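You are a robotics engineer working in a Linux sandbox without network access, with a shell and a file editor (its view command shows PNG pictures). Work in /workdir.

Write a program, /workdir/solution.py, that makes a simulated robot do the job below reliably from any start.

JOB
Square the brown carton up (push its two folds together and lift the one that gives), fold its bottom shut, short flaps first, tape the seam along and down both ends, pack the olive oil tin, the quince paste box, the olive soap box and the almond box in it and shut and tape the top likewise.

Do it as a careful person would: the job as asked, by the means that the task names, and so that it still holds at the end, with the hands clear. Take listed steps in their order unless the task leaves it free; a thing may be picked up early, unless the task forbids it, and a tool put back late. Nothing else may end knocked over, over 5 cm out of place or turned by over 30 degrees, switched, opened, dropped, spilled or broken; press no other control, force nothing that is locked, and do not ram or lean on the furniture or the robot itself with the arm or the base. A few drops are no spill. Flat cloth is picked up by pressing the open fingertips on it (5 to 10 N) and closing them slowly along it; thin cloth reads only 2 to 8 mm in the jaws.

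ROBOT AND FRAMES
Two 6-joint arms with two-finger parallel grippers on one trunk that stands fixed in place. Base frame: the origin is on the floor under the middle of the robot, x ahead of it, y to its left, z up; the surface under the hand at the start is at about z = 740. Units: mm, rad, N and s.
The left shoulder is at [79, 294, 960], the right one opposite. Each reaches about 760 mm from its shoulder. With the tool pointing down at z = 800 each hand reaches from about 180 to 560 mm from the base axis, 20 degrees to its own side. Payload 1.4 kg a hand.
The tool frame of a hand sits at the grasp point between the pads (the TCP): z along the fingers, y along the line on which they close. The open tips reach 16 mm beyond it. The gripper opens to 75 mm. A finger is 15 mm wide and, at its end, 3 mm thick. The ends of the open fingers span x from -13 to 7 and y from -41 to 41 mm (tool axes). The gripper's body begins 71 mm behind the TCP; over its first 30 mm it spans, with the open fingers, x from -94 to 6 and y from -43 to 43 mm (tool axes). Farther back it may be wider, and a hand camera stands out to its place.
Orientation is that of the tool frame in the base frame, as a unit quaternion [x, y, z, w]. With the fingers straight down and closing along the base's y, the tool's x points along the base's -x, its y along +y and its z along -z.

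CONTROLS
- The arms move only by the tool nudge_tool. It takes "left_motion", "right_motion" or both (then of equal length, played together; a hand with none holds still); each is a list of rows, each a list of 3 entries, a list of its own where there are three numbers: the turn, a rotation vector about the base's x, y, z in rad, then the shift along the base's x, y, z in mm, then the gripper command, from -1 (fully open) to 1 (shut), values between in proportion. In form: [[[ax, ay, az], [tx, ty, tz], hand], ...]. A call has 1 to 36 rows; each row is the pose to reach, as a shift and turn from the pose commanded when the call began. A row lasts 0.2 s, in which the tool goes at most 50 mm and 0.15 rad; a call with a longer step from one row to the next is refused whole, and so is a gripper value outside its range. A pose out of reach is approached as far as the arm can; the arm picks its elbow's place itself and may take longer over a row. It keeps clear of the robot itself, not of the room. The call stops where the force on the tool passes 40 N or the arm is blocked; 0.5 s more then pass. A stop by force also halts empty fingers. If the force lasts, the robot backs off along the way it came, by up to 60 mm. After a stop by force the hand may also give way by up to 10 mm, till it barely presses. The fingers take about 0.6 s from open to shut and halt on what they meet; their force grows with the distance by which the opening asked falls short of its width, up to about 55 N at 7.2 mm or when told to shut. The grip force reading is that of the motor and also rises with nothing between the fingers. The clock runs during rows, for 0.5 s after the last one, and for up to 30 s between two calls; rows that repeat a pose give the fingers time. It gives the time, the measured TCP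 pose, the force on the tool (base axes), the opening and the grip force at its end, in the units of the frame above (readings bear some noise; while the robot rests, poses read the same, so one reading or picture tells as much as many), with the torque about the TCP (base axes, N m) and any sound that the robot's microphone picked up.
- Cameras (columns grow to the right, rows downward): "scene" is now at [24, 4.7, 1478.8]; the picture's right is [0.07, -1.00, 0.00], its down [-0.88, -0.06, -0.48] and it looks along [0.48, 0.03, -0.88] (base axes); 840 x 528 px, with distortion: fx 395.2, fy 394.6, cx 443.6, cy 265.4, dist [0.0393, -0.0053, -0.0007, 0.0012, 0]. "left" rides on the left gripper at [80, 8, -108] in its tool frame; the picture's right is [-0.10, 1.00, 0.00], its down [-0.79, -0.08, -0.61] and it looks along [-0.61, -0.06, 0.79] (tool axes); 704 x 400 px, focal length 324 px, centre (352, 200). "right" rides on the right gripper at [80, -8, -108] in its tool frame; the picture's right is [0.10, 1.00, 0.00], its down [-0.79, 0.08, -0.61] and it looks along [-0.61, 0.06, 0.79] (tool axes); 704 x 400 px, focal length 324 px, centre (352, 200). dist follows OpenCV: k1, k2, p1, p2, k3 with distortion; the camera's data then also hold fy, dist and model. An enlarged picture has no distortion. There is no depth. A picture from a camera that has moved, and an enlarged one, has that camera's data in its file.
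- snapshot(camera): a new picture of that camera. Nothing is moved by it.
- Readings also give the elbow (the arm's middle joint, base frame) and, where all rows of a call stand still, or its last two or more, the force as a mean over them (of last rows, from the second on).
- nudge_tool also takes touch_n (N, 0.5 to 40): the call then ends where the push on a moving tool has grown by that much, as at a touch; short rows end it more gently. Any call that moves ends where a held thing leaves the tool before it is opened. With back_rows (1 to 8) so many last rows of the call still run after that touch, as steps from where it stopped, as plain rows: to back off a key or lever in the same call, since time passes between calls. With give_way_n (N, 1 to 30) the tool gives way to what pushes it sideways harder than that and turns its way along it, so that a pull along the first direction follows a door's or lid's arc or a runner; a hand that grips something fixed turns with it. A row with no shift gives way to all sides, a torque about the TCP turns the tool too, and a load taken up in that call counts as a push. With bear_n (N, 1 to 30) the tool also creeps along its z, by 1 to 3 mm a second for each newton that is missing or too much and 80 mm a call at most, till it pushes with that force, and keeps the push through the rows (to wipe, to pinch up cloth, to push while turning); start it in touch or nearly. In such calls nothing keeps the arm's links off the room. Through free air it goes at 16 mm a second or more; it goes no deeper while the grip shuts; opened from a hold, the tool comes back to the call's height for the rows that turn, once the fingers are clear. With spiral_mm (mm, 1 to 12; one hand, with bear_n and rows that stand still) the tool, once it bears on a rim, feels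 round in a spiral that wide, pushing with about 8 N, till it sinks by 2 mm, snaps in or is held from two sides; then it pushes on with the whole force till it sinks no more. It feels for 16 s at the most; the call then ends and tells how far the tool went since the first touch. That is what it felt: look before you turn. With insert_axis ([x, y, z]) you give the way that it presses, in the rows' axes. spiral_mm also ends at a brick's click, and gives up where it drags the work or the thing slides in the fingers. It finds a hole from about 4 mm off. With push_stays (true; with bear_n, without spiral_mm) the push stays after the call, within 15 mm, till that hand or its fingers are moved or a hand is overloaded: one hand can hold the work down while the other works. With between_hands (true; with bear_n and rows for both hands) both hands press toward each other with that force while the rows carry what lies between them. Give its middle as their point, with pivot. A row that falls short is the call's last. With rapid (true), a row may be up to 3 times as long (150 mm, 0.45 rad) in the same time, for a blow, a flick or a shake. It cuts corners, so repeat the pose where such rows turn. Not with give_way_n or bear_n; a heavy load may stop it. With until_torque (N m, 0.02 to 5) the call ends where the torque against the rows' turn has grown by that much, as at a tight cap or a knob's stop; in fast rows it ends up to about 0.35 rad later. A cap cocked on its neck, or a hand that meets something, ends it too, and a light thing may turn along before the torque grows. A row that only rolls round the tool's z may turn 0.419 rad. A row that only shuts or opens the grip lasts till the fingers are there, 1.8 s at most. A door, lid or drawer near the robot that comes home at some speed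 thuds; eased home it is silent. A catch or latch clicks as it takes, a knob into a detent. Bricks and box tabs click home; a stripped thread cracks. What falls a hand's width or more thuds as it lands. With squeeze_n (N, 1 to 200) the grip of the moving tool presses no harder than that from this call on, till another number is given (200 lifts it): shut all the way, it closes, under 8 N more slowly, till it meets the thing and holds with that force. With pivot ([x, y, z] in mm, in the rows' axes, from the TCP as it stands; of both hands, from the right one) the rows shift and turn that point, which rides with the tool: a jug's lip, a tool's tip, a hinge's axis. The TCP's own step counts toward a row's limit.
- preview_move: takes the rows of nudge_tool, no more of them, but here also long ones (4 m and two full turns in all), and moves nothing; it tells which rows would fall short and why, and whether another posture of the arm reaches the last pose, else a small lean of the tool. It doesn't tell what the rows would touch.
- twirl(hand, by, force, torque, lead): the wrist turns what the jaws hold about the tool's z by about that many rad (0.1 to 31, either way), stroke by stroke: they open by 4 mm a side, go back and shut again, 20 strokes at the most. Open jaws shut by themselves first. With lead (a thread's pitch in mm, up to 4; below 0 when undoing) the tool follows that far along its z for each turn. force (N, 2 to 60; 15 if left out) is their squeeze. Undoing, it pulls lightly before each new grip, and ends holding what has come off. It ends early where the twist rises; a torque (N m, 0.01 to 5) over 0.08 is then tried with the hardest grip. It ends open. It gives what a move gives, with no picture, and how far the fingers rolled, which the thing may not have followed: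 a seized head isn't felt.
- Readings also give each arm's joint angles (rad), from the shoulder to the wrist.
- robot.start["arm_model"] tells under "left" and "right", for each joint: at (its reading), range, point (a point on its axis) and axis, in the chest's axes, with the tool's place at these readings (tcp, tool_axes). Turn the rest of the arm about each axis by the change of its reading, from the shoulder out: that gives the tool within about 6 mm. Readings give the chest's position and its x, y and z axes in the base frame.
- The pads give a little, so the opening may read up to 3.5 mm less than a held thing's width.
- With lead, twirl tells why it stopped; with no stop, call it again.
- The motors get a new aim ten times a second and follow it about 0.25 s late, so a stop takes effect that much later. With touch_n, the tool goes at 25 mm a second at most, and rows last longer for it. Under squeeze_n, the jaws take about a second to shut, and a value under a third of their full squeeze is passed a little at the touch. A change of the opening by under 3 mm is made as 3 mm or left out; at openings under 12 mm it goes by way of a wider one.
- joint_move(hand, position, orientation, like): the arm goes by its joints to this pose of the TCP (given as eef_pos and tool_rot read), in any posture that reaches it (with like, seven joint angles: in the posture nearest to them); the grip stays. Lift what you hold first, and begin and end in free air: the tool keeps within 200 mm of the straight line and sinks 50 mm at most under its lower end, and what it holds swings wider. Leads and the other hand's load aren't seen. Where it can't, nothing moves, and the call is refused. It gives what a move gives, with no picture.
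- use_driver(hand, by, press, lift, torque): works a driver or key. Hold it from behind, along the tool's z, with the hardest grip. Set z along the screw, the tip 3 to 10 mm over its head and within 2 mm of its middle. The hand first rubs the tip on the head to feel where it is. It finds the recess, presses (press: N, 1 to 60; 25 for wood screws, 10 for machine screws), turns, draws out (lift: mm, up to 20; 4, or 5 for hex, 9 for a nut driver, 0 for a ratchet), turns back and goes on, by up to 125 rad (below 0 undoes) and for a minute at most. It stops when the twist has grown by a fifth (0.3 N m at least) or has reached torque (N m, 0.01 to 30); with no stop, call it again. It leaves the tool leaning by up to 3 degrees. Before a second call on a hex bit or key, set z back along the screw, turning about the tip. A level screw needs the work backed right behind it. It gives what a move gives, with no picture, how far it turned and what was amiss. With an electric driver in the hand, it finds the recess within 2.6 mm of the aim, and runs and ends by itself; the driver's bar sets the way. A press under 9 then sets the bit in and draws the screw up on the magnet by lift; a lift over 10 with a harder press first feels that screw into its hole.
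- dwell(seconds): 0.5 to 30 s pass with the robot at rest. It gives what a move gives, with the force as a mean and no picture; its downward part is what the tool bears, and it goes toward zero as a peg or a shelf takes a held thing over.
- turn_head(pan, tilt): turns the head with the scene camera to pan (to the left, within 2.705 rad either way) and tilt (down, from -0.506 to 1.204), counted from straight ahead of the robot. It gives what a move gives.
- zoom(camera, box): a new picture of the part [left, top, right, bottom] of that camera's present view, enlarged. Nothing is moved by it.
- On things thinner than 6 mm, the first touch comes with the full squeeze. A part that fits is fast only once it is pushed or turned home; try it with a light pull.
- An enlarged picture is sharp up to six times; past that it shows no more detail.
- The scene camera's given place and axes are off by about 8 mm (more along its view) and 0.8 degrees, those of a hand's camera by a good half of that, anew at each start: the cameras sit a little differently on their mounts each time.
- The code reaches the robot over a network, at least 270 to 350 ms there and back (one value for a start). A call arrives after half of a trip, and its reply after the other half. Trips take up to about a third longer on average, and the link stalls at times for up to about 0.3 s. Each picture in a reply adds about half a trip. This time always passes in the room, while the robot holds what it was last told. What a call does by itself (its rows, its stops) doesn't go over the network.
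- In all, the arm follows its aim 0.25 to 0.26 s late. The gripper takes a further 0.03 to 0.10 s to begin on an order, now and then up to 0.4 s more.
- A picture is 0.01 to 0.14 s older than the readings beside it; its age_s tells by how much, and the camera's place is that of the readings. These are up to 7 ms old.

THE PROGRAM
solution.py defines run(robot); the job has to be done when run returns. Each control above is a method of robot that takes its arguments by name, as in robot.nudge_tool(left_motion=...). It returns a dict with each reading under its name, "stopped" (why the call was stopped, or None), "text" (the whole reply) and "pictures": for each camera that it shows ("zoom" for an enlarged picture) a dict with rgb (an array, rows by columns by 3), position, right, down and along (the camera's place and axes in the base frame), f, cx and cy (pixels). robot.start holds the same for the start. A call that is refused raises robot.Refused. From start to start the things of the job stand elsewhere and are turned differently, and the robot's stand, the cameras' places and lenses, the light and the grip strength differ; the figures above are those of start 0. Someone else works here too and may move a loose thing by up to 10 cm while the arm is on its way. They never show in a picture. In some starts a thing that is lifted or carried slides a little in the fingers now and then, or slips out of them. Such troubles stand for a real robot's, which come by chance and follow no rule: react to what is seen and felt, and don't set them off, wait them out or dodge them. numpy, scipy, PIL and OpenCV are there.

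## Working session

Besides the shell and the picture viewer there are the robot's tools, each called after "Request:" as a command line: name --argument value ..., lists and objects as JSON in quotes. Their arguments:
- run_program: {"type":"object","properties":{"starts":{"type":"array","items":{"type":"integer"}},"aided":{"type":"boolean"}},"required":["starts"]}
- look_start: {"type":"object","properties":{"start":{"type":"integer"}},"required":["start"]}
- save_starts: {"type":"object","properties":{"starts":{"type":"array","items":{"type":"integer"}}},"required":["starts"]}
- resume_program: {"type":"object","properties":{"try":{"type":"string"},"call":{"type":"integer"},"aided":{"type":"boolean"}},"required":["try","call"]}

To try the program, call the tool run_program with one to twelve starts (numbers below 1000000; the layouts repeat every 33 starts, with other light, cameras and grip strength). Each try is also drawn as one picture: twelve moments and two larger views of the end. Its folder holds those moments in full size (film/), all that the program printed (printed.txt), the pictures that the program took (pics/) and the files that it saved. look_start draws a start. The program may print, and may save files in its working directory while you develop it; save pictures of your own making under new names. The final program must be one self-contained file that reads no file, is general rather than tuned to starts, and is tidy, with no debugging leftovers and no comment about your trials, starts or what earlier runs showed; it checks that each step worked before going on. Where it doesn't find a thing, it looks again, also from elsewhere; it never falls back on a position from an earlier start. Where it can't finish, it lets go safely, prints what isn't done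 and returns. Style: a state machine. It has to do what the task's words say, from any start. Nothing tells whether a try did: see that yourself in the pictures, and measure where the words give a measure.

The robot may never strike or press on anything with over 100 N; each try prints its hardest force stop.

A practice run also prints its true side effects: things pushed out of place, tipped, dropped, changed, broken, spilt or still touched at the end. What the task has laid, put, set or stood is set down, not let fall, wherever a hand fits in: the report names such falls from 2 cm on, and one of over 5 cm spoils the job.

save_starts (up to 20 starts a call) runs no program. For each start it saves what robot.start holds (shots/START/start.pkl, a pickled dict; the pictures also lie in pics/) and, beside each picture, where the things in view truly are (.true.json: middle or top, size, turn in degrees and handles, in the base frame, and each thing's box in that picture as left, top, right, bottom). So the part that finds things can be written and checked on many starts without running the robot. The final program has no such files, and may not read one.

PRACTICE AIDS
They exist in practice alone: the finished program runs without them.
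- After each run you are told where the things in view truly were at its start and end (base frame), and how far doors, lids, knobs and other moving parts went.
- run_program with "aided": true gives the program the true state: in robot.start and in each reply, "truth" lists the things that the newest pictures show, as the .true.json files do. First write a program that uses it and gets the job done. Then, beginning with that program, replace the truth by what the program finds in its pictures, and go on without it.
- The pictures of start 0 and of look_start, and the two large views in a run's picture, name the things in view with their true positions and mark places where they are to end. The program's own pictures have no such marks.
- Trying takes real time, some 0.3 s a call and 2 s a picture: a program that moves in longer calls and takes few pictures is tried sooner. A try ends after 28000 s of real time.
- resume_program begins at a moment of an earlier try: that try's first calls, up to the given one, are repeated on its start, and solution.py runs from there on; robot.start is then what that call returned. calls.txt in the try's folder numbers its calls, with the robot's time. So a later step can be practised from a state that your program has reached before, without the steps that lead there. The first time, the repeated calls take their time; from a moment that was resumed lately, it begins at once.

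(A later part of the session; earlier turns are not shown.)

Request:
run_program --starts '[81,84,85,66,86,87,88,89,90,91,92,93]' --aided true

```text
start 81: the program ran to its end; ended at 1210 s after 497 calls; force stops 0; side effects: none; picture: runs/165_start81/film.png
truly, at the start (base frame, mm): brown carton middle [499.0, -145.0, 742.0], turned -78.0 degrees; olive oil tin middle [472.0, 95.0, 759.0], turned -105.0 degrees; brown carton inside top [456.0, -154.0, 818.0], turned -78.0 degrees; quince paste box middle [337.0, 92.0, 756.0], turned -58.0 degrees; olive soap box middle [465.0, 252.0, 755.0], turned 21.0 degrees; almond box middle [669.0, 17.0, 759.0], turned 164.0 degrees; brown carton left bottom flap middle [409.0, -128.0, 748.0], turned to 0.0 degrees (shut 90.0, open 0.0); brown carton front bottom flap middle [412.0, -163.0, 742.0], turned to 0.0 degrees (shut 90.0, open 0.0); brown carton back bottom flap middle [443.0, -310.0, 751.0], turned to 0.0 degrees (shut 90.0, open 0.0); brown carton left wall middle [492.0, -110.0, 748.0], turned to 2.0 degrees (shut 90.0, open 0.0); brown carton back wall middle [530.0, -291.0, 751.0], turned to 178.0 degrees (shut 90.0, open 0.0); brown carton left top flap middle [575.0, -93.0, 748.0], turned to 0.0 degrees (shut 90.0, open 0.0); brown carton front top flap middle [586.0, -126.0, 742.0], turned to 0.0 degrees (shut 90.0, open 0.0); brown carton back top flap middle [617.0, -273.0, 751.0], turned to 0.0 degrees (shut 90.0, open 0.0); green tape gun middle [526.0, -522.0, 769.0], turned 30.0 degrees
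truly, at the end (base frame, mm): brown carton middle [502.0, 6.0, 792.0], turned -37.0 degrees; olive oil tin middle [457.0, -100.0, 766.0], turned -33.0 degrees; brown carton inside top [456.0, -55.0, 748.0], turned -37.0 degrees; quince paste box middle [503.0, -38.0, 762.0], turned -37.0 degrees; olive soap box middle [452.0, -107.0, 800.0], turned -35.0 degrees; almond box middle [496.0, -34.0, 797.0], turned 142.0 degrees; green tape gun middle [522.0, -521.0, 769.0], turned 31.0 degrees; spindle block middle [400.0, 788.0, 755.0], turned -90.0 degrees; steel press disc middle [560.0, 796.0, 806.0], turned 0.0 degrees
truly, parts that move: brown carton left bottom flap turns from 90 (shut) to 0 (open) degrees: 0 at the start, -0.8 to 163.1 on the way, 89.7 at the end; brown carton front bottom flap turns from 90 (shut) to 0 (open) degrees: 0 at the start, -0.9 to 90.4 on the way, 90 at the end; brown carton back bottom flap turns from 90 (shut) to 0 (open) degrees: 0 at the start, -1.4 to 90.4 on the way, 90 at the end; brown carton left wall turns from 90 (shut) to 0 (open) degrees: 2 at the start, 2 to 135 on the way, 87.4 at the end; brown carton back wall turns from 90 (shut) to 0 (open) degrees: 178 at the start, 45 to 178 on the way, 92.6 at the end; brown carton left top flap turns from 90 (shut) to 0 (open) degrees: 0 at the start, 0 to 161.8 on the way, 94.3 at the end; brown carton front top flap turns from 90 (shut) to 0 (open) degrees: 0 at the start, -0.2 to 90.3 on the way, 90.3 at the end; brown carton back top flap turns from 90 (shut) to 0 (open) degrees: 0 at the start, -3.2 to 90.3 on the way, 90.2 at the end

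start 84: the program ran to its end; ended at 1132 s after 457 calls; force stops 0; side effects: none; picture: runs/165_start84/film.png
truly, at the start (base frame, mm): brown carton middle [368.0, -74.0, 742.0], turned -62.0 degrees; olive oil tin middle [395.0, 156.0, 759.0], turned -20.0 degrees; brown carton inside top [329.0, -95.0, 818.0], turned -62.0 degrees; quince paste box middle [441.0, 341.0, 756.0], turned -77.0 degrees; olive soap box middle [638.0, 110.0, 755.0], turned 31.0 degrees; almond box middle [631.0, 262.0, 759.0], turned -4.0 degrees; brown carton left bottom flap middle [277.0, -83.0, 748.0], turned to 0.0 degrees (shut 90.0, open 0.0); brown carton front bottom flap middle [290.0, -116.0, 742.0], turned to 0.0 degrees (shut 90.0, open 0.0); brown carton left wall middle [352.0, -43.0, 748.0], turned to 2.0 degrees (shut 90.0, open 0.0); brown carton back bottom flap middle [360.0, -248.0, 751.0], turned to 0.0 degrees (shut 90.0, open 0.0); brown carton left top flap middle [427.0, -3.0, 748.0], turned to 0.0 degrees (shut 90.0, open 0.0); brown carton back wall middle [439.0, -206.0, 751.0], turned to 178.0 degrees (shut 90.0, open 0.0); brown carton front top flap middle [447.0, -32.0, 742.0], turned to 0.0 degrees (shut 90.0, open 0.0); brown carton back top flap middle [517.0, -164.0, 751.0], turned to 0.0 degrees (shut 90.0, open 0.0); green tape gun middle [523.0, -445.0, 769.0], turned 28.0 degrees
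truly, at the end (base frame, mm): brown carton middle [493.0, -3.0, 792.0], turned -39.0 degrees; olive oil tin middle [426.0, -104.0, 766.0], turned -40.0 degrees; brown carton inside top [445.0, -63.0, 748.0], turned -39.0 degrees; quince paste box middle [484.0, -37.0, 762.0], turned -40.0 degrees; olive soap box middle [433.0, -104.0, 800.0], turned -39.0 degrees; almond box middle [486.0, -43.0, 797.0], turned -42.0 degrees; green tape gun middle [526.0, -444.0, 769.0], turned 33.0 degrees
truly, parts that move: brown carton left bottom flap turns from 90 (shut) to 0 (open) degrees: 0 at the start, -1 to 164.3 on the way, 89.7 at the end; brown carton front bottom flap turns from 90 (shut) to 0 (open) degrees: 0 at the start, -1.5 to 90.6 on the way, 90 at the end; brown carton left wall turns from 90 (shut) to 0 (open) degrees: 2 at the start, 2 to 135 on the way, 87.4 at the end; brown carton back bottom flap turns from 90 (shut) to 0 (open) degrees: 0 at the start, -1.7 to 90.4 on the way, 90 at the end; brown carton left top flap turns from 90 (shut) to 0 (open) degrees: 0 at the start, -2.8 to 163.6 on the way, 95.4 at the end; brown carton back wall turns from 90 (shut) to 0 (open) degrees: 178 at the start, 45 to 178 on the way, 92.6 at the end; brown carton front top flap turns from 90 (shut) to 0 (open) degrees: 0 at the start, -1.1 to 90.4 on the way, 90.3 at the end; brown carton back top flap turns from 90 (shut) to 0 (open) degrees: 0 at the start, -3.4 to 90.3 on the way, 90.3 at the end

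start 85: the program ran to its end; ended at 1117 s after 473 calls; force stops 0; side effects: parcel gun is still touched; picture: runs/165_start85/film.png
truly, at the start (base frame, mm): brown carton middle [442.0, -222.0, 742.0], turned -10.0 degrees; olive oil tin middle [370.0, 86.0, 759.0], turned 179.0 degrees; brown carton inside top [434.0, -266.0, 818.0], turned -10.0 degrees; quince paste box middle [456.0, 183.0, 756.0], turned 2.0 degrees; olive soap box middle [496.0, 20.0, 755.0], turned 129.0 degrees; almond box middle [610.0, 126.0, 759.0], turned 71.0 degrees; brown carton left wall middle [408.0, -216.0, 748.0], turned to 2.0 degrees (shut 90.0, open 0.0); brown carton left top flap middle [422.0, -132.0, 748.0], turned to 0.0 degrees (shut 90.0, open 0.0); brown carton left bottom flap middle [393.0, -299.0, 748.0], turned to 0.0 degrees (shut 90.0, open 0.0); brown carton front top flap middle [458.0, -134.0, 742.0], turned to 0.0 degrees (shut 90.0, open 0.0); brown carton front bottom flap middle [427.0, -309.0, 742.0], turned to 0.0 degrees (shut 90.0, open 0.0); brown carton back wall middle [590.0, -248.0, 751.0], turned to 178.0 degrees (shut 90.0, open 0.0); brown carton back top flap middle [605.0, -160.0, 751.0], turned to 0.0 degrees (shut 90.0, open 0.0); brown carton back bottom flap middle [574.0, -335.0, 751.0], turned to 0.0 degrees (shut 90.0, open 0.0); brown carton right top flap middle [639.0, -170.0, 744.0], turned to -0.0 degrees (shut 90.0, open 0.0); spindle block middle [400.0, 788.0, 755.0], turned -90.0 degrees
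truly, at the end (base frame, mm): olive oil tin middle [441.0, -111.0, 765.0], turned 147.0 degrees; brown carton inside top [447.0, -65.0, 748.0], turned -36.0 degrees; quince paste box middle [486.0, -45.0, 762.0], turned -34.0 degrees; olive soap box middle [439.0, -104.0, 799.0], turned 148.0 degrees; almond box middle [474.0, -42.0, 796.0], turned -35.0 degrees; green tape gun middle [552.0, -510.0, 826.0], turned 32.0 degrees; spindle block middle [400.0, 788.0, 755.0], turned -90.0 degrees; steel press disc middle [560.0, 796.0, 806.0], turned 0.0 degrees; brown carton back wall middle [407.0, -131.0, 792.0], turned to 92.5 degrees (shut 90.0, open 0.0); brown carton right top flap middle [508.0, -111.0, 840.0], turned to 88.7 degrees (shut 90.0, open 0.0); leaflet middle [845.0, -239.0, 873.0], turned -91.0 degrees
truly, parts that move: brown carton left wall turns from 90 (shut) to 0 (open) degrees: 2 at the start, 2 to 135 on the way, 87.5 at the end; brown carton left top flap turns from 90 (shut) to 0 (open) degrees: 0 at the start, 0 to 163.9 on the way, 96.4 at the end; brown carton left bottom flap turns from 90 (shut) to 0 (open) degrees: 0 at the start, 0 to 162.4 on the way, 91.1 at the end; brown carton front top flap turns from 90 (shut) to 0 (open) degrees: 0 at the start, -3.8 to 79.3 on the way, 46.1 at the end; brown carton front bottom flap turns from 90 (shut) to 0 (open) degrees: 0 at the start, -1.6 to 90.5 on the way, 90 at the end; brown carton back wall turns from 90 (shut) to 0 (open) degrees: 178 at the start, 45 to 178 on the way, 92.5 at the end; brown carton back top flap turns from 90 (shut) to 0 (open) degrees: 0 at the start, -1.7 to 90.3 on the way, 50.3 at the end; brown carton back bottom flap turns from 90 (shut) to 0 (open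) degrees: 0 at the start, -3.4 to 90.4 on the way, 90 at the end

start 66: the program ran to its end; ended at 698 s after 287 calls; force stops 0; side effects: none; picture: runs/165_start66/film.png
truly, at the start (base frame, mm): brown carton middle [480.0, -108.0, 742.0], turned -97.0 degrees; olive oil tin middle [370.0, 119.0, 759.0], turned -137.0 degrees; brown carton inside top [436.0, -102.0, 818.0], turned -97.0 degrees; quince paste box middle [375.0, 277.0, 756.0], turned -141.0 degrees; olive soap box middle [511.0, 151.0, 755.0], turned 176.0 degrees; almond box middle [498.0, 296.0, 759.0], turned -114.0 degrees; brown carton front bottom flap middle [392.0, -97.0, 742.0], turned to 0.0 degrees (shut 90.0, open 0.0); brown carton left bottom flap middle [401.0, -62.0, 748.0], turned to 0.0 degrees (shut 90.0, open 0.0); brown carton back bottom flap middle [373.0, -245.0, 751.0], turned to 0.0 degrees (shut 90.0, open 0.0); brown carton left wall middle [485.0, -73.0, 748.0], turned to 2.0 degrees (shut 90.0, open 0.0); brown carton back wall middle [461.0, -257.0, 751.0], turned to 178.0 degrees (shut 90.0, open 0.0); brown carton left top flap middle [569.0, -84.0, 748.0], turned to 0.0 degrees (shut 90.0, open 0.0); brown carton front top flap middle [568.0, -119.0, 742.0], turned to 0.0 degrees (shut 90.0, open 0.0); brown carton back top flap middle [549.0, -268.0, 751.0], turned to 0.0 degrees (shut 90.0, open 0.0)
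truly, at the end (base frame, mm): brown carton middle [445.0, -4.0, 895.0], turned -86.0 degrees; olive oil tin middle [307.0, 342.0, 759.0], turned -135.0 degrees; brown carton inside top [490.0, -1.0, 819.0], turned -86.0 degrees; quince paste box middle [375.0, 277.0, 756.0], turned -141.0 degrees; olive soap box middle [555.0, 393.0, 755.0], turned -90.0 degrees; almond box middle [498.0, 296.0, 759.0], turned -114.0 degrees; green tape gun middle [490.0, -506.0, 769.0], turned 25.0 degrees
truly, parts that move: brown carton front bottom flap turns from 90 (shut) to 0 (open) degrees: 0 at the start, -3.8 to 90.4 on the way, 90.2 at the end; brown carton left bottom flap turns from 90 (shut) to 0 (open) degrees: 0 at the start, -2 to 159.2 on the way, 90 at the end; brown carton back bottom flap turns from 90 (shut) to 0 (open) degrees: 0 at the start, -3.4 to 90.4 on the way, 90.3 at the end; brown carton left wall turns from 90 (shut) to 0 (open) degrees: 2 at the start, 2 to 135 on the way, 87.4 at the end; brown carton back wall turns from 90 (shut) to 0 (open) degrees: 178 at the start, 45 to 178 on the way, 92.6 at the end; brown carton left top flap turns from 90 (shut) to 0 (open) degrees: 0 at the start, 0 to 0 on the way, 0 at the end; brown carton front top flap turns from 90 (shut) to 0 (open) degrees: 0 at the start, -0.9 to 12.2 on the way, 0.9 at the end; brown carton back top flap turns from 90 (shut) to 0 (open) degrees: 0 at the start, -0.5 to 2.6 on the way, 1.1 at the end

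start 86: the program ran to its end; ended at 774 s after 330 calls; force stops 0; side effects: none; picture: runs/165_start86/film.png
truly, at the start (base frame, mm): brown carton middle [451.0, -89.0, 742.0], turned -108.0 degrees; olive oil tin middle [436.0, 326.0, 759.0], turned 39.0 degrees; brown carton inside top [408.0, -75.0, 818.0], turned -108.0 degrees; quince paste box middle [487.0, 105.0, 756.0], turned 17.0 degrees; olive soap box middle [334.0, 181.0, 755.0], turned 107.0 degrees; almond box middle [703.0, 215.0, 759.0], turned -68.0 degrees; brown carton left bottom flap middle [380.0, -30.0, 748.0], turned to 0.0 degrees (shut 90.0, open 0.0); brown carton front bottom flap middle [366.0, -62.0, 742.0], turned to 0.0 degrees (shut 90.0, open 0.0); brown carton back bottom flap middle [321.0, -205.0, 751.0], turned to 0.0 degrees (shut 90.0, open 0.0); brown carton left wall middle [461.0, -55.0, 748.0], turned to 2.0 degrees (shut 90.0, open 0.0); brown carton back wall middle [405.0, -232.0, 751.0], turned to 178.0 degrees (shut 90.0, open 0.0); brown carton left top flap middle [542.0, -81.0, 748.0], turned to 0.0 degrees (shut 90.0, open 0.0); brown carton front top flap middle [535.0, -116.0, 742.0], turned to 0.0 degrees (shut 90.0, open 0.0); brown carton back top flap middle [490.0, -259.0, 751.0], turned to 0.0 degrees (shut 90.0, open 0.0)
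truly, at the end (base frame, mm): brown carton middle [502.0, 18.0, 792.0], turned -88.0 degrees; olive oil tin middle [437.0, 325.0, 759.0], turned 39.0 degrees; brown carton inside top [425.0, 16.0, 748.0], turned -88.0 degrees; quince paste box middle [556.0, 273.0, 756.0], turned 1.0 degrees; olive soap box middle [343.0, 219.0, 755.0], turned -180.0 degrees; almond box middle [522.0, 440.0, 759.0], turned -45.0 degrees; green tape gun middle [461.0, -531.0, 769.0], turned 21.0 degrees; brown carton left top flap middle [421.0, 123.0, 877.0], turned to 1.2 degrees (shut 90.0, open 0.0)
truly, parts that move: brown carton left bottom flap turns from 90 (shut) to 0 (open) degrees: 0 at the start, 0 to 162.4 on the way, 91.8 at the end; brown carton front bottom flap turns from 90 (shut) to 0 (open) degrees: 0 at the start, -2.5 to 90.5 on the way, 90.3 at the end; brown carton back bottom flap turns from 90 (shut) to 0 (open) degrees: 0 at the start, -2.8 to 90.4 on the way, 90.3 at the end; brown carton left wall turns from 90 (shut) to 0 (open) degrees: 2 at the start, 2 to 135 on the way, 87.4 at the end; brown carton back wall turns from 90 (shut) to 0 (open) degrees: 178 at the start, 45 to 178 on the way, 92.6 at the end; brown carton left top flap turns from 90 (shut) to 0 (open) degrees: 0 at the start, 0 to 1.2 on the way, 1.2 at the end; brown carton front top flap turns from 90 (shut) to 0 (open) degrees: 0 at the start, -0.9 to 8.9 on the way, 0.9 at the end; brown carton back top flap turns from 90 (shut) to 0 (open) degrees: 0 at the start, -0.6 to 3.9 on the way, 0.5 at the end

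start 87: the program ran to its end; ended at 1309 s after 562 calls; force stops 5, the hardest at 43 N; side effects: none; picture: runs/165_start87/film.png
truly, at the start (base frame, mm): olive oil tin middle [393.0, -3.0, 759.0], turned -172.0 degrees; brown carton inside top [437.0, -223.0, 818.0], turned -98.0 degrees; quince paste box middle [425.0, 149.0, 756.0], turned -42.0 degrees; olive soap box middle [530.0, -22.0, 755.0], turned 94.0 degrees; almond box middle [621.0, 23.0, 759.0], turned -94.0 degrees; brown carton front bottom flap middle [393.0, -217.0, 742.0], turned to 0.0 degrees (shut 90.0, open 0.0); brown carton back bottom flap middle [373.0, -365.0, 751.0], turned to 0.0 degrees (shut 90.0, open 0.0); brown carton left bottom flap middle [401.0, -183.0, 748.0], turned to 0.0 degrees (shut 90.0, open 0.0); brown carton back wall middle [461.0, -377.0, 751.0], turned to 178.0 degrees (shut 90.0, open 0.0); brown carton left wall middle [486.0, -194.0, 748.0], turned to 2.0 degrees (shut 90.0, open 0.0); brown carton front top flap middle [569.0, -240.0, 742.0], turned to 0.0 degrees (shut 90.0, open 0.0); brown carton back top flap middle [550.0, -389.0, 751.0], turned to 0.0 degrees (shut 90.0, open 0.0); brown carton left top flap middle [570.0, -205.0, 748.0], turned to 0.0 degrees (shut 90.0, open 0.0); spindle block middle [400.0, 738.0, 755.0], turned -90.0 degrees; steel press disc middle [560.0, 746.0, 806.0], turned 0.0 degrees; woven press mat middle [560.0, 798.0, 806.0], turned 0.0 degrees
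truly, at the end (base frame, mm): brown carton middle [579.0, -87.0, 792.0], turned -69.0 degrees; olive oil tin middle [466.0, -131.0, 766.0], turned 113.0 degrees; quince paste box middle [534.0, -107.0, 763.0], turned -76.0 degrees; olive soap box middle [474.0, -126.0, 800.0], turned 119.0 degrees; almond box middle [549.0, -96.0, 806.0], turned -68.0 degrees; spindle block middle [400.0, 738.0, 755.0], turned -90.0 degrees; green tape gun middle [560.0, -643.0, 769.0], turned 20.0 degrees; steel press disc middle [560.0, 746.0, 806.0], turned 0.0 degrees; woven press mat middle [560.0, 798.0, 806.0], turned 0.0 degrees
truly, parts that move: brown carton front bottom flap turns from 90 (shut) to 0 (open) degrees: 0 at the start, -1.6 to 90.5 on the way, 90 at the end; brown carton back bottom flap turns from 90 (shut) to 0 (open) degrees: 0 at the start, -4.1 to 90.4 on the way, 90 at the end; brown carton left bottom flap turns from 90 (shut) to 0 (open) degrees: 0 at the start, -0.4 to 161.7 on the way, 89.7 at the end; brown carton back wall turns from 90 (shut) to 0 (open) degrees: 178 at the start, 45 to 178 on the way, 87.7 at the end; brown carton left wall turns from 90 (shut) to 0 (open) degrees: 2 at the start, 2 to 135 on the way, 92.3 at the end; brown carton front top flap turns from 90 (shut) to 0 (open) degrees: 0 at the start, -7.3 to 12.1 on the way, 1 at the end; brown carton back top flap turns from 90 (shut) to 0 (open) degrees: 0 at the start, -1.6 to 12.5 on the way, 0.9 at the end; brown carton left top flap turns from 90 (shut) to 0 (open) degrees: 0 at the start, -7.8 to 94.7 on the way, 55.7 at the end

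start 88: the program ran to its end; ended at 1122 s after 468 calls; force stops 0; side effects: none; picture: runs/165_start88/film.png
truly, at the start (base frame, mm): brown carton middle [462.0, -104.0, 742.0], turned -73.0 degrees; olive oil tin middle [455.0, 107.0, 759.0], turned -118.0 degrees; brown carton inside top [420.0, -117.0, 818.0], turned -73.0 degrees; quince paste box middle [678.0, 207.0, 756.0], turned -84.0 degrees; olive soap box middle [604.0, 51.0, 755.0], turned 16.0 degrees; almond box middle [562.0, 264.0, 759.0], turned -84.0 degrees; brown carton front bottom flap middle [377.0, -130.0, 742.0], turned to 0.0 degrees (shut 90.0, open 0.0); brown carton left bottom flap middle [371.0, -96.0, 748.0], turned to 0.0 degrees (shut 90.0, open 0.0); brown carton back bottom flap middle [421.0, -274.0, 751.0], turned to 0.0 degrees (shut 90.0, open 0.0); brown carton left wall middle [452.0, -71.0, 748.0], turned to 2.0 degrees (shut 90.0, open 0.0); brown carton back wall middle [506.0, -248.0, 751.0], turned to 178.0 degrees (shut 90.0, open 0.0); brown carton front top flap middle [547.0, -79.0, 742.0], turned to 0.0 degrees (shut 90.0, open 0.0); brown carton left top flap middle [533.0, -46.0, 748.0], turned to 0.0 degrees (shut 90.0, open 0.0); brown carton back top flap middle [591.0, -222.0, 751.0], turned to 0.0 degrees (shut 90.0, open 0.0); green tape gun middle [539.0, -453.0, 769.0], turned -4.0 degrees
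truly, at the end (base frame, mm): brown carton middle [501.0, 0.0, 792.0], turned -38.0 degrees; olive oil tin middle [446.0, -104.0, 766.0], turned 146.0 degrees; brown carton inside top [454.0, -60.0, 748.0], turned -38.0 degrees; olive soap box middle [455.0, -111.0, 800.0], turned -36.0 degrees; almond box middle [499.0, -43.0, 797.0], turned -37.0 degrees; green tape gun middle [536.0, -444.0, 769.0], turned 15.0 degrees
truly, parts that move: brown carton front bottom flap turns from 90 (shut) to 0 (open) degrees: 0 at the start, -1.7 to 90.4 on the way, 90 at the end; brown carton left bottom flap turns from 90 (shut) to 0 (open) degrees: 0 at the start, -0.6 to 163.8 on the way, 89.7 at the end; brown carton back bottom flap turns from 90 (shut) to 0 (open) degrees: 0 at the start, -1.9 to 90.4 on the way, 90 at the end; brown carton left wall turns from 90 (shut) to 0 (open) degrees: 2 at the start, 2 to 135 on the way, 87.4 at the end; brown carton back wall turns from 90 (shut) to 0 (open) degrees: 178 at the start, 45 to 178 on the way, 92.6 at the end; brown carton front top flap turns from 90 (shut) to 0 (open) degrees: 0 at the start, -2.3 to 90.3 on the way, 90.3 at the end; brown carton left top flap turns from 90 (shut) to 0 (open) degrees: 0 at the start, 0 to 163 on the way, 95.2 at the end; brown carton back top flap turns from 90 (shut) to 0 (open) degrees: 0 at the start, -5.5 to 90.3 on the way, 90.3 at the end

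start 89: the program ran to its end; ended at 1124 s after 461 calls; force stops 0; side effects: none; picture: runs/165_start89/film.png
truly, at the start (base frame, mm): olive oil tin middle [471.0, 26.0, 759.0], turned 180.0 degrees; brown carton inside top [501.0, -148.0, 818.0], turned -121.0 degrees; quince paste box middle [391.0, 143.0, 756.0], turned -38.0 degrees; olive soap box middle [508.0, 217.0, 755.0], turned 162.0 degrees; almond box middle [696.0, 103.0, 759.0], turned 16.0 degrees; brown carton back bottom flap middle [385.0, -253.0, 751.0], turned to 0.0 degrees (shut 90.0, open 0.0); brown carton front bottom flap middle [463.0, -125.0, 742.0], turned to 0.0 degrees (shut 90.0, open 0.0); brown carton back wall middle [461.0, -300.0, 751.0], turned to 178.0 degrees (shut 90.0, open 0.0); brown carton left bottom flap middle [485.0, -97.0, 748.0], turned to 0.0 degrees (shut 90.0, open 0.0); brown carton left wall middle [557.0, -142.0, 748.0], turned to 2.0 degrees (shut 90.0, open 0.0); brown carton back top flap middle [537.0, -346.0, 751.0], turned to 0.0 degrees (shut 90.0, open 0.0); spindle block middle [450.0, 738.0, 755.0], turned -90.0 degrees; brown carton front top flap middle [615.0, -218.0, 742.0], turned to 0.0 degrees (shut 90.0, open 0.0); brown carton left top flap middle [630.0, -186.0, 748.0], turned to 0.0 degrees (shut 90.0, open 0.0); steel press disc middle [610.0, 746.0, 806.0], turned 0.0 degrees; woven press mat middle [610.0, 798.0, 806.0], turned 0.0 degrees
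truly, at the end (base frame, mm): quince paste box middle [499.0, -34.0, 762.0], turned -36.0 degrees; olive soap box middle [447.0, -102.0, 800.0], turned 149.0 degrees; almond box middle [494.0, -34.0, 797.0], turned -35.0 degrees; spindle block middle [450.0, 738.0, 755.0], turned -90.0 degrees; green tape gun middle [555.0, -648.0, 769.0], turned 8.0 degrees; steel press disc middle [610.0, 746.0, 806.0], turned 0.0 degrees
truly, parts that move: brown carton back bottom flap turns from 90 (shut) to 0 (open) degrees: 0 at the start, -2.9 to 90.4 on the way, 90 at the end; brown carton front bottom flap turns from 90 (shut) to 0 (open) degrees: 0 at the start, -2.7 to 90.5 on the way, 90 at the end; brown carton back wall turns from 90 (shut) to 0 (open) degrees: 178 at the start, 45 to 178 on the way, 92.6 at the end; brown carton left bottom flap turns from 90 (shut) to 0 (open) degrees: 0 at the start, -1.1 to 163.2 on the way, 89.7 at the end; brown carton left wall turns from 90 (shut) to 0 (open) degrees: 2 at the start, 2 to 135 on the way, 87.4 at the end; brown carton back top flap turns from 90 (shut) to 0 (open) degrees: 0 at the start, -2.4 to 90.3 on the way, 90.2 at the end; brown carton front top flap turns from 90 (shut) to 0 (open) degrees: 0 at the start, -0.8 to 90.3 on the way, 90.3 at the end; brown carton left top flap turns from 90 (shut) to 0 (open) degrees: 0 at the start, 0 to 162.7 on the way, 94.9 at the end

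start 90: the program ran to its end; ended at 303 s after 158 calls; force stops 1, the hardest at 40 N; side effects: none; picture: runs/165_start90/film.png
truly, at the start (base frame, mm): brown carton middle [476.0, -173.0, 742.0], turned -91.0 degrees; olive oil tin middle [433.0, 90.0, 759.0], turned -55.0 degrees; brown carton inside top [431.0, -172.0, 818.0], turned -91.0 degrees; quince paste box middle [453.0, 250.0, 756.0], turned -12.0 degrees; olive soap box middle [578.0, 66.0, 755.0], turned 79.0 degrees; almond box middle [581.0, 227.0, 759.0], turned -165.0 degrees; brown carton front bottom flap middle [387.0, -171.0, 742.0], turned to 0.0 degrees (shut 90.0, open 0.0); brown carton left bottom flap middle [391.0, -136.0, 748.0], turned to 0.0 degrees (shut 90.0, open 0.0); brown carton back bottom flap middle [385.0, -321.0, 751.0], turned to 0.0 degrees (shut 90.0, open 0.0); brown carton left wall middle [476.0, -137.0, 748.0], turned to 2.0 degrees (shut 90.0, open 0.0); brown carton back wall middle [474.0, -322.0, 751.0], turned to 178.0 degrees (shut 90.0, open 0.0); brown carton front top flap middle [565.0, -174.0, 742.0], turned to 0.0 degrees (shut 90.0, open 0.0); brown carton left top flap middle [561.0, -138.0, 748.0], turned to 0.0 degrees (shut 90.0, open 0.0); brown carton back top flap middle [563.0, -323.0, 751.0], turned to 0.0 degrees (shut 90.0, open 0.0); green tape gun middle [520.0, -512.0, 769.0], turned 15.0 degrees
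truly, at the end (base frame, mm): brown carton middle [500.0, -54.0, 742.0], turned -106.0 degrees; olive oil tin middle [437.0, 421.0, 759.0], turned -2.0 degrees; brown carton inside top [457.0, -41.0, 818.0], turned -106.0 degrees; quince paste box middle [548.0, 411.0, 756.0], turned 0.0 degrees; olive soap box middle [385.0, 310.0, 755.0], turned 105.0 degrees; almond box middle [561.0, 290.0, 759.0], turned -158.0 degrees; green tape gun middle [520.0, -512.0, 769.0], turned 15.0 degrees; brown carton right bottom flap middle [375.0, -178.0, 804.0], turned to -0.0 degrees (shut 90.0, open 0.0); spindle block middle [450.0, 838.0, 755.0], turned -90.0 degrees; brown carton right wall middle [457.0, -202.0, 804.0], turned to 55.4 degrees (shut 90.0, open 0.0)
truly, parts that move: brown carton front bottom flap turns from 90 (shut) to 0 (open) degrees: 0 at the start, 0 to 0.3 on the way, 0.3 at the end; brown carton left bottom flap turns from 90 (shut) to 0 (open) degrees: 0 at the start, 0 to 0.1 on the way, 0.1 at the end; brown carton back bottom flap turns from 90 (shut) to 0 (open) degrees: 0 at the start, 0 to 0 on the way, 0 at the end; brown carton left wall turns from 90 (shut) to 0 (open) degrees: 2 at the start, 2 to 116.2 on the way, 55.4 at the end; brown carton back wall turns from 90 (shut) to 0 (open) degrees: 178 at the start, 63.8 to 178 on the way, 124.6 at the end; brown carton front top flap turns from 90 (shut) to 0 (open) degrees: 0 at the start, 0 to 0.8 on the way, 0.8 at the end; brown carton left top flap turns from 90 (shut) to 0 (open) degrees: 0 at the start, 0 to 0.1 on the way, 0.1 at the end; brown carton back top flap turns from 90 (shut) to 0 (open) degrees: 0 at the start, 0 to 0.1 on the way, 0.1 at the end

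start 91: the program ran to its end; ended at 1468 s after 601 calls; force stops 0; side effects: none; picture: runs/165_start91/film.png
truly, at the start (base frame, mm): brown carton middle [495.0, -261.0, 742.0], turned -74.0 degrees; olive oil tin middle [456.0, -47.0, 759.0], turned 11.0 degrees; brown carton inside top [452.0, -274.0, 818.0], turned -74.0 degrees; quince paste box middle [482.0, 89.0, 756.0], turned -28.0 degrees; olive soap box middle [626.0, 33.0, 755.0], turned -169.0 degrees; almond box middle [609.0, 210.0, 759.0], turned -132.0 degrees; brown carton left bottom flap middle [404.0, -251.0, 748.0], turned to 0.0 degrees (shut 90.0, open 0.0); brown carton front bottom flap middle [410.0, -286.0, 742.0], turned to 0.0 degrees (shut 90.0, open 0.0); brown carton left wall middle [485.0, -228.0, 748.0], turned to 2.0 degrees (shut 90.0, open 0.0); brown carton back bottom flap middle [451.0, -430.0, 751.0], turned to 0.0 degrees (shut 90.0, open 0.0); brown carton left top flap middle [567.0, -204.0, 748.0], turned to 0.0 degrees (shut 90.0, open 0.0); brown carton back wall middle [537.0, -405.0, 751.0], turned to 178.0 degrees (shut 90.0, open 0.0); brown carton front top flap middle [580.0, -237.0, 742.0], turned to 0.0 degrees (shut 90.0, open 0.0); spindle block middle [500.0, 738.0, 755.0], turned -90.0 degrees; brown carton back top flap middle [622.0, -381.0, 751.0], turned to 0.0 degrees (shut 90.0, open 0.0)
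truly, at the end (base frame, mm): brown carton middle [505.0, -15.0, 792.0], turned -41.0 degrees; olive oil tin middle [441.0, -115.0, 766.0], turned 143.0 degrees; quince paste box middle [492.0, -56.0, 762.0], turned -39.0 degrees; olive soap box middle [447.0, -116.0, 800.0], turned 142.0 degrees; green tape gun middle [555.0, -599.0, 769.0], turned 24.0 degrees; spindle block middle [500.0, 738.0, 755.0], turned -90.0 degrees
truly, parts that move: brown carton left bottom flap turns from 90 (shut) to 0 (open) degrees: 0 at the start, -2.9 to 160.2 on the way, 89.7 at the end; brown carton front bottom flap turns from 90 (shut) to 0 (open) degrees: 0 at the start, -2.2 to 90.4 on the way, 90 at the end; brown carton left wall turns from 90 (shut) to 0 (open) degrees: 2 at the start, 2 to 135 on the way, 87.5 at the end; brown carton back bottom flap turns from 90 (shut) to 0 (open) degrees: 0 at the start, -2.6 to 90.4 on the way, 90 at the end; brown carton left top flap turns from 90 (shut) to 0 (open) degrees: 0 at the start, -1.4 to 160.6 on the way, 94 at the end; brown carton back wall turns from 90 (shut) to 0 (open) degrees: 178 at the start, 45 to 178 on the way, 92.5 at the end; brown carton front top flap turns from 90 (shut) to 0 (open) degrees: 0 at the start, -0.5 to 90.4 on the way, 90.3 at the end; brown carton back top flap turns from 90 (shut) to 0 (open) degrees: 0 at the start, -1.9 to 90.3 on the way, 90.3 at the end

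start 92: the program ran to its end; ended at 1082 s after 450 calls; force stops 0; side effects: none; picture: runs/165_start92/film.png
truly, at the start (base frame, mm): brown carton middle [418.0, -66.0, 742.0], turned -89.0 degrees; olive oil tin middle [529.0, 148.0, 759.0], turned 23.0 degrees; brown carton inside top [374.0, -67.0, 818.0], turned -89.0 degrees; quince paste box middle [401.0, 300.0, 756.0], turned -3.0 degrees; olive soap box middle [661.0, 112.0, 755.0], turned 169.0 degrees; almond box middle [633.0, 335.0, 759.0], turned 164.0 degrees; brown carton front bottom flap middle [330.0, -68.0, 742.0], turned to 0.0 degrees (shut 90.0, open 0.0); brown carton left bottom flap middle [333.0, -33.0, 748.0], turned to 0.0 degrees (shut 90.0, open 0.0); brown carton back bottom flap middle [333.0, -218.0, 751.0], turned to 0.0 degrees (shut 90.0, open 0.0); brown carton left wall middle [417.0, -31.0, 748.0], turned to 2.0 degrees (shut 90.0, open 0.0); brown carton back wall middle [422.0, -216.0, 751.0], turned to 178.0 degrees (shut 90.0, open 0.0); brown carton left top flap middle [502.0, -28.0, 748.0], turned to 0.0 degrees (shut 90.0, open 0.0); brown carton front top flap middle [507.0, -63.0, 742.0], turned to 0.0 degrees (shut 90.0, open 0.0); brown carton back top flap middle [511.0, -213.0, 751.0], turned to 0.0 degrees (shut 90.0, open 0.0)
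truly, at the end (base frame, mm): brown carton middle [500.0, 6.0, 792.0], turned -37.0 degrees; olive oil tin middle [451.0, -102.0, 766.0], turned -30.0 degrees; brown carton inside top [454.0, -56.0, 748.0], turned -37.0 degrees; quince paste box middle [502.0, -38.0, 762.0], turned -34.0 degrees; almond box middle [502.0, -45.0, 798.0], turned 142.0 degrees; green tape gun middle [610.0, -504.0, 769.0], turned 23.0 degrees
truly, parts that move: brown carton front bottom flap turns from 90 (shut) to 0 (open) degrees: 0 at the start, 0 to 90.4 on the way, 90 at the end; brown carton left bottom flap turns from 90 (shut) to 0 (open) degrees: 0 at the start, -1.8 to 160.3 on the way, 89.7 at the end; brown carton back bottom flap turns from 90 (shut) to 0 (open) degrees: 0 at the start, 0 to 90.4 on the way, 90 at the end; brown carton left wall turns from 90 (shut) to 0 (open) degrees: 2 at the start, 2 to 135 on the way, 87.5 at the end; brown carton back wall turns from 90 (shut) to 0 (open) degrees: 178 at the start, 45 to 178 on the way, 92.5 at the end; brown carton left top flap turns from 90 (shut) to 0 (open) degrees: 0 at the start, 0 to 149.5 on the way, 90 at the end; brown carton front top flap turns from 90 (shut) to 0 (open) degrees: 0 at the start, -0.2 to 90.3 on the way, 90.3 at the end; brown carton back top flap turns from 90 (shut) to 0 (open) degrees: 0 at the start, -1.8 to 90.3 on the way, 90.3 at the end

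start 93: the program ran to its end; ended at 827 s after 362 calls; force stops 0; side effects: none; picture: runs/165_start93/film.png
truly, at the start (base frame, mm): brown carton middle [500.0, -175.0, 742.0], turned -90.0 degrees; olive oil tin middle [359.0, 3.0, 759.0], turned -100.0 degrees; brown carton inside top [455.0, -175.0, 818.0], turned -90.0 degrees; quince paste box middle [402.0, 192.0, 756.0], turned -66.0 degrees; olive soap box middle [584.0, -6.0, 755.0], turned 63.0 degrees; almond box middle [535.0, 148.0, 759.0], turned 9.0 degrees; brown carton front bottom flap middle [411.0, -175.0, 742.0], turned to 0.0 degrees (shut 90.0, open 0.0); brown carton left bottom flap middle [415.0, -140.0, 748.0], turned to 0.0 degrees (shut 90.0, open 0.0); brown carton back bottom flap middle [411.0, -325.0, 751.0], turned to 0.0 degrees (shut 90.0, open 0.0); brown carton left wall middle [500.0, -140.0, 748.0], turned to 2.0 degrees (shut 90.0, open 0.0); brown carton back wall middle [500.0, -325.0, 751.0], turned to 178.0 degrees (shut 90.0, open 0.0); brown carton left top flap middle [585.0, -140.0, 748.0], turned to 0.0 degrees (shut 90.0, open 0.0); brown carton front top flap middle [589.0, -175.0, 742.0], turned to 0.0 degrees (shut 90.0, open 0.0); brown carton back top flap middle [589.0, -325.0, 751.0], turned to 0.0 degrees (shut 90.0, open 0.0); spindle block middle [450.0, 788.0, 755.0], turned -90.0 degrees; steel press disc middle [610.0, 796.0, 806.0], turned 0.0 degrees
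truly, at the end (base frame, mm): brown carton middle [500.0, 28.0, 792.0], turned -90.0 degrees; olive oil tin middle [453.0, 338.0, 759.0], turned 86.0 degrees; quince paste box middle [368.0, 246.0, 756.0], turned -92.0 degrees; olive soap box middle [651.0, 233.0, 755.0], turned 85.0 degrees; almond box middle [547.0, 322.0, 759.0], turned 89.0 degrees; green tape gun middle [524.0, -593.0, 769.0], turned 20.0 degrees; spindle block middle [450.0, 788.0, 755.0], turned -90.0 degrees; brown carton left top flap middle [423.0, 136.0, 877.0], turned to 1.0 degrees (shut 90.0, open 0.0); brown carton left wall middle [423.0, 137.0, 792.0], turned to 87.4 degrees (shut 90.0, open 0.0)
truly, parts that move: brown carton front bottom flap turns from 90 (shut) to 0 (open) degrees: 0 at the start, -6.3 to 90.6 on the way, 90.3 at the end; brown carton left bottom flap turns from 90 (shut) to 0 (open) degrees: 0 at the start, -2.8 to 161.9 on the way, 91.5 at the end; brown carton back bottom flap turns from 90 (shut) to 0 (open) degrees: 0 at the start, -7 to 90.3 on the way, 90.2 at the end; brown carton left wall turns from 90 (shut) to 0 (open) degrees: 2 at the start, 2 to 135 on the way, 87.4 at the end; brown carton back wall turns from 90 (shut) to 0 (open) degrees: 178 at the start, 45 to 178 on the way, 92.6 at the end; brown carton left top flap turns from 90 (shut) to 0 (open) degrees: 0 at the start, 0 to 1 on the way, 1 at the end; brown carton front top flap turns from 90 (shut) to 0 (open) degrees: 0 at the start, -0.8 to 11.2 on the way, 0.9 at the end; brown carton back top flap turns from 90 (shut) to 0 (open) degrees: 0 at the start, -0.7 to 3.2 on the way, -0.2 at the end
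```

```bash
cd /workdir; ./lg 165 200 '!!|Stopped|moved|leant|Done|Error|thud' | cut -c1-240;  for f in runs/165*/log.txt; do echo -n "$(grep -c '\] check_tape' $f) "; done
```

```text
== 165_start66
[275] turn_upright | side [456 -6 3] g0.95 [458.0, -5.0, 895.0] [458 -5 3] |Stopped in the state "turn_upright" Not done: taping the top, packing the olive oil tin, packing the quince paste box, packing the olive soap box, pac
== 165_start81
[489] lay_gun |Done.
== 165_start84
[449] lay_gun |Done.
== 165_start85
[289] stow | >> 294 the left forearm leant on something, up to 5 N
[421] take_gun | [473 -73 5] g0.90  |!! take_gun: the fingers missed a flap
[430] take_gun | [477 -87 1] g0.89  |!! take_gun: the fingers missed a flap
[438] take_gun | [481 -99 -3] g0.89  |!! take_gun: the fingers missed a flap
[446] take_gun | [486 -110 -9] err [4.3 -6.9 1.8] g0.88 t90 rtf=89 rw=88 BAD |!! take_gun: the fingers missed a flap
== 165_start86
[262] pack | [413 34 0] g0.92 ltf=1  | olive oil tin [436 326 39] err [-22.8 1 -28.5] g0.00 tilt0 BAD | olive oil tin [436 326 39] err [-19.9 -1.9 -14.2] g0.57 tilt0 BAD |!! pack: the fingers do not get past the olive oil tin
[277] pack | [413 34 0] g0.93 ltf=1  | olive oil tin [437 326 39] err [-20.9 -1.9 -15 ] g0.57 tilt0 BAD | olive oil tin [437 326 39] err [-20.1 -2.2 -14.2] g0.57 tilt0 BAD |!! pack: the fingers do not get past the olive oil tin
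[292] pack | [413 34 0] g0.93 ltf=1  | olive oil tin [436 326 39] err [-21.5 1 -28.5] g0.00 tilt0 BAD | olive oil tin [436 326 39] err [-17.8 -2.8 -12 ] g0.58 tilt0 BAD |!! pack: the fingers do not get past the olive oil tin
[315] pack | [425 15 2] g0.92 ltf=1 | olive oil tin [437 326 39] err [-22.5 1.5 -27.8] g0.00 tilt0 BAD | olive oil tin [437 326 39] err [-13.1 0.9 -13.5] g0.63 tilt0 BAD |!! pack: the fingers do not get past the olive oil tin
== 165_start87
[319] stow | >> 323 the left forearm leant on something, up to 6 N | >> 324 the left forearm leant on something, up to 6 N | >> 325 the left forearm leant on something, up to 15 N stopped in row 2 (left hand): the arm was blocked; the comma
[431] fold_short | [475 -64 7] g0.79 rtf=0 |!! fold_short: the fingertip slid off a flap
[468] fold_long | [479 -77 7] g0.87  | >> 476 stopped in row 17 (left hand): the force on the tool passed its limit at 42 N  |!! fold_long: stopped in row 17 (left hand): the force on the t
[481] fold_long | [479 -85 14] g0.85  | >> 488 stopped in row 18 (left hand): the force on the tool passed its limit at 43 N  |!! fold_long: stopped in row 18 (left hand): the force on the t
[493] fold_long | [474 -89 16] g0.85  | >> 500 stopped in row 20 (left hand): the force on the tool passed its limit at 40 N  |!! fold_long: stopped in row 20 (left hand): the force on the t
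[505] fold_long | [470 -95 16] g0.85  | >> 512 stopped in row 18 (left hand): the force on the tool passed its limit at 40 N  |!! fold_long: stopped in row 18 (left hand): the force on the t
[517] fold_long | [468 -100 17] g0.86  | >> 546 stopped in row 3 (right hand): the force on the tool passed its limit at 40 N  |!! fold_long: stopped in row 3 (right hand): the force on the t
[551] fold_long | [499 -100 25] g0.64  |!! fold_long: the fingers missed a flap |Stopped in the state "fold_long" Not done: taping the top.
== 165_start88
[459] lay_gun |Done.
== 165_start89
[451] lay_gun | low grade tape gun 0.33 [702 -679.8 188 ] |Done.
== 165_start90
[75] square | >> 86 stopped in row 5 (right hand): the force on the tool passed its limit at 40 N  |!! square: stopped in row 5 (right hand): the force on the tool
[91] square | moved! 93
[93] fetch | low grade flat carton -0.17 [527.5 -117.2 57.8] | low grade flat carton -0.04 [529.5 -114.8 59 ] | low grade flat carton 0.01 [531.6 -101.6 64 ] | low grade flat carton -0.03 [522 -124 52] |!! fetch: the flat carton is not to b
[103] fetch | low grade flat carton -0.17 [527.5 -116.1 57.6] | low grade flat carton -0.02 [528 -112.5 58 ] | low grade flat carton 0.02 [532 -101.2 64 ] | low grade flat carton -0.06 [530.6 -124 57.5] |!! fetch: the flat carton is not to 
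[114] fetch | low grade flat carton -0.17 [526 -116.1 58 ] | low grade flat carton -0.02 [528 -111.8 58 ] | low grade flat carton 0.02 [532 -101.6 64 ] | low grade flat carton -0.05 [528 -124 56] |!! fetch: the flat carton is not to be seen
[125] fetch | low grade flat carton -0.18 [529 -117.2 58 ] | low grade flat carton -0.03 [529.5 -114.8 59.1] | low grade flat carton 0.01 [531.6 -102 64 ] | low grade flat carton -0.05 [528.8 -124 56.2] |!! fetch: the flat carton is not to 
[136] fetch | low grade flat carton -0.2 [532 -117.6 59 ] | low grade flat carton -0.03 [524.5 -113.5 58 ] | low grade flat carton 0.01 [532 -102 64] | low grade flat carton -0.04 [526.5 -124 54.5] |!! fetch: the flat carton is not to be se
[147] fetch | low grade flat carton -0.17 [526 -116.5 58 ] | low grade flat carton -0.03 [527.5 -115 58 ] | low grade flat carton -0.02 [533.5 -107.2 63 ] | low grade flat carton -0.06 [531.4 -125.5 57 ] |!! fetch: the flat carton is not to
== 165_start91
[591] lay_gun |Done.
== 165_start92
[441] lay_gun |Done.
== 165_start93
[291] pack | [423 28 0] g0.90 ltf=1  | olive oil tin [453 338 86] err [-21 -9.8 64.8] g0.53 tilt0 BAD |!! pack: the fingers do not get past the olive oil tin
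[306] pack | [423 28 0] g0.90 ltf=1  | olive oil tin [453 338 86] err [-21 -10.4 64.8] g0.55 tilt0 BAD |!! pack: the fingers do not get past the olive oil tin
[320] pack | [423 28 0] g0.90 ltf=1  | olive oil tin [453 338 86] err [-3.5 -6.6 10 ] g0.00 tilt0 BAD | olive oil tin [453 338 86] err [-19.8 -10.4 64.8] g0.54 tilt0 BAD |!! pack: the fingers do not get past the olive oil tin
[334] pack | [423 28 0] g0.90 ltf=1  | olive oil tin [453 338 86] err [-21 -10.4 64.8] g0.53 tilt0 BAD |!! pack: the fingers do not get past the olive oil tin
[348] pack | [423 28 0] g0.90 ltf=1  | olive oil tin [453 338 86] err [-3.5 -6 10 ] g0.00 tilt0 BAD | olive oil tin [453 338 86] err [-19.8 -9.8 64.8] g0.54 tilt0 BAD |!! pack: the fingers do not get past the olive oil tin
1 2 2 1 1 1 2 2 0 4 2 1 
```

```bash
cd /workdir; ./lg 165_start66 14 | cut -c1-250; ./lg 165_start85 9 | cut -c1-200; grep -h "^  F" runs/165_start85/log.txt; ./lg 165_start87 200 | sed -n '/\[2[5-9][0-9]\]/,/\[468/p' | cut -c1-300; ./lg 165_start90 200 | sed -n '/fetch/,/\[93/p' | cut -c1-200
```

```text
== 165_start66
[137] take_gun | [422 -73 58] g0.90 
[148] take_gun
[148] tape | roller off [2.8 -10.4 -1.9] slope 84 tilt 92 | [422 -73 58] g0.91 [51.6] bbf=49 fbf=50 ftf=1 lbf=92 rbf=94 rtf=0 | >> 191 heard: snap
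[194] check_tape | [418 -72 60] g0.95 [83.6] bbf=90 fbf=90 lbf=92 rbf=94 rtf=0 
[196] lay_gun
[206] turn_over | not side [420 -73 60] g0.94 [380.0, -138.0, 866.0] [418 -72 60]
[220] turn_over | not side [453 -40 10] g0.94 [378.0, -53.0, 866.0] [453 -37 12]
[229] turn_over | side [420 -45 14] g0.93 [422.0, -45.0, 895.0] [422 -45 14]
[231] turn_upright | side [419 -45 14] g0.93 [422.0, -45.0, 895.0] [422 -45 14]
[239] turn_upright | side [446 -7 0] g0.95 [448.0, -6.0, 895.0] [448 -6 0]
[248] turn_upright | side [454 -7 2] g0.95 [456.0, -6.0, 895.0] [456 -6 2]
[257] turn_upright | side [456 -7 2] g0.95 [458.0, -6.0, 895.0] [458 -6 2]
[266] turn_upright | side [444 -4 5] g0.95 [446.0, -3.0, 895.0] [446 -3 5]
[275] turn_upright | side [456 -6 3] g0.95 [458.0, -5.0, 895.0] [458 -5 3] |Stopped in the state "turn_upright" Not done: taping the top, packing the olive oil tin, packing the quince paste box, packing the olive soap box, pac
== 165_start85
[381] fold_short | [470 -67 5] g0.82 rtf=0
[397] fold_long | [469 -73 6] g0.87 
[421] take_gun | [473 -73 5] g0.90  |!! take_gun: the fingers missed a flap
[430] take_gun | [477 -87 1] g0.89  |!! take_gun: the fingers missed a flap
[438] take_gun | [481 -99 -3] g0.89  |!! take_gun: the fingers missed a flap
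[446] take_gun | [486 -110 -9] err [4.3 -6.9 1.8] g0.88 t90 rtf=89 rw=88 BAD |!! take_gun: the fingers missed a flap
[454] take_gun | [487 -120 -12] g0.88 rtf=89 
[464] take_gun | [447 -65 54] g0.92 
[473] take_gun |<run_path>.Halt: loop
  F 153 [480. -66.   3.] [47. 83. 31.] 29.8 bbf=46 btf=1 bw=93 fbf=51 ftf=1 lbf=95 ltf=0 lw=87 rtf=-0 rw=87
  F 155 [510. -20.  24.] [49. 88. 29.] 29.8 bbf=46 btf=1 bw=93 fbf=51 ftf=1 lbf=95 ltf=0 lw=87 rbf=92 rtf=-0
  F 158 [493.  -3.  14.] [44. 78. 33.] 43.3 bbf=46 btf=-0 bw=93 fbf=51 ftf=1 lbf=95 ltf=0 lw=87 rbf=92 rtf=-0
  F 160 [496.  36.  19.] [46. 84. 28.] 43.2 bbf=46 btf=-0 bw=93 fbf=51 ftf=1 lbf=102 ltf=0 lw=87 rtf=-0
  F 163 [489.  29.  18.] [56. 91. 35.] 52.9 bbf=44 btf=-2 bw=93 fbf=51 ftf=2 lbf=96 ltf=0 lw=87 rtf=0
  F 165 [411.  29.  18.] [135.  99.  31.] 53.0 bbf=44 btf=-1 bw=93 fbf=51 ftf=1 lbf=97 ltf=0 lw=87 rtf=0
[256] check_tape | [419 -63 52] g0.94 [98] bbf=90 fbf=90 lbf=95 rbf=92 
[258] lay_gun
[266] turn_over | not side [422 -64 52] g0.94 [372.0, -123.0, 866.0] [419 -63 52]
[278] turn_over | not side [464 -33 9] g0.94 [388.0, -44.0, 866.0] [464 -32 9]
[287] turn_over | side [432 -38 8] g0.96 [434.0, -38.0, 895.0] [434 -38 8]
[289] turn_upright | side [432 -38 8] g0.96 [434.0, -38.0, 895.0] [434 -38 8]
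[297] turn_upright | not side [448 -11 1] g0.93 [525.0, -6.0, 792.0] [448 -6 0]
[299] pack | [448 -6 0] g0.93 ltf=-0
[309] pack | [425 16 2] g0.93 ltf=-0  | almond box [564 313 48] err [1.7 0.3 -9 ] g0.00 tilt90 BAD
[319] stow | >> 323 the left forearm leant on something, up to 6 N | >> 324 the left forearm leant on something, up to 6 N | >> 325 the left forearm leant on something, up to 15 N stopped in row 2 (left hand): the arm was blocked; the commanded pose is now the measured one |!! stow: stopped in row 2
[331] look_for_good | [427 17 1] g0.94 ltf=-0 
[335] pack | [427 17 1] g0.94 ltf=-0  | almond box [564 313 48] err [1.7 0.9 -9 ] g0.00 tilt90 BAD
[346] stow
[357] pack | [436 46 14] g0.92 ltf=-1 
[369] pack | [426 23 3] g0.93 ltf=-1  | almond box [564 313 48] err [11.7 5.9 -9 ] g0.00 tilt90 BAD
[379] stow
[390] pack | [426 23 3] g0.93 ltf=-1  | almond box [564 313 48] err [11.7 5.9 -9 ] g0.00 tilt90 BAD | shift almond box drag [576 319 39] [551 291 36] | almond box [564 313 48] err [8.5 5.3 -11.2] g0.67 tilt90 BAD
[402] pack | [426 23 3] g0.93 ltf=-1  | almond box [548 291 46] err [9.7 5.4 -10 ] g0.00 tilt90 BAD | almond box [548 291 46] err [6.5 4.2 -10.8] g0.69 tilt90 BAD
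[412] stow
[420] pack | [432 21 5] g0.82 ltf=-1 
[422] fold_short | [432 21 5] g0.82 ltf=-1 
[431] fold_short | [475 -64 7] g0.79 rtf=0 |!! fold_short: the fingertip slid off a flap
[450] fold_short | [479 -77 7] g0.69 
[468] fold_long | [479 -77 7] g0.87  | >> 476 stopped in row 17 (left hand): the force on the tool passed its limit at 42 N  |!! fold_long: stopped in row 17 (left hand): the force on the t
[63] fetch | flat [475 -248 -1] g0.97
[73] fetch | flat [508 -149 -1] g0.96
[75] square | >> 86 stopped in row 5 (right hand): the force on the tool passed its limit at 40 N  |!! square: stopped in row 5 (right hand): the force on the tool
[91] square | moved! 93
[93] fetch | low grade flat carton -0.17 [527.5 -117.2 57.8] | low grade flat carton -0.04 [529.5 -114.8 59 ] | low grade flat carton 0.01 [531.6 -101.6 64 ] | low grade flat carton -0.03 [522 -124 52
[103] fetch | low grade flat carton -0.17 [527.5 -116.1 57.6] | low grade flat carton -0.02 [528 -112.5 58 ] | low grade flat carton 0.02 [532 -101.2 64 ] | low grade flat carton -0.06 [530.6 -124 57.
[114] fetch | low grade flat carton -0.17 [526 -116.1 58 ] | low grade flat carton -0.02 [528 -111.8 58 ] | low grade flat carton 0.02 [532 -101.6 64 ] | low grade flat carton -0.05 [528 -124 56] |!! 
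[125] fetch | low grade flat carton -0.18 [529 -117.2 58 ] | low grade flat carton -0.03 [529.5 -114.8 59.1] | low grade flat carton 0.01 [531.6 -102 64 ] | low grade flat carton -0.05 [528.8 -124 56.
[136] fetch | low grade flat carton -0.2 [532 -117.6 59 ] | low grade flat carton -0.03 [524.5 -113.5 58 ] | low grade flat carton 0.01 [532 -102 64] | low grade flat carton -0.04 [526.5 -124 54.5] |!
[147] fetch | low grade flat carton -0.17 [526 -116.5 58 ] | low grade flat carton -0.03 [527.5 -115 58 ] | low grade flat carton -0.02 [533.5 -107.2 63 ] | low grade flat carton -0.06 [531.4 -125.5 5
[158] fetch |<run_path>.Halt: loop
```

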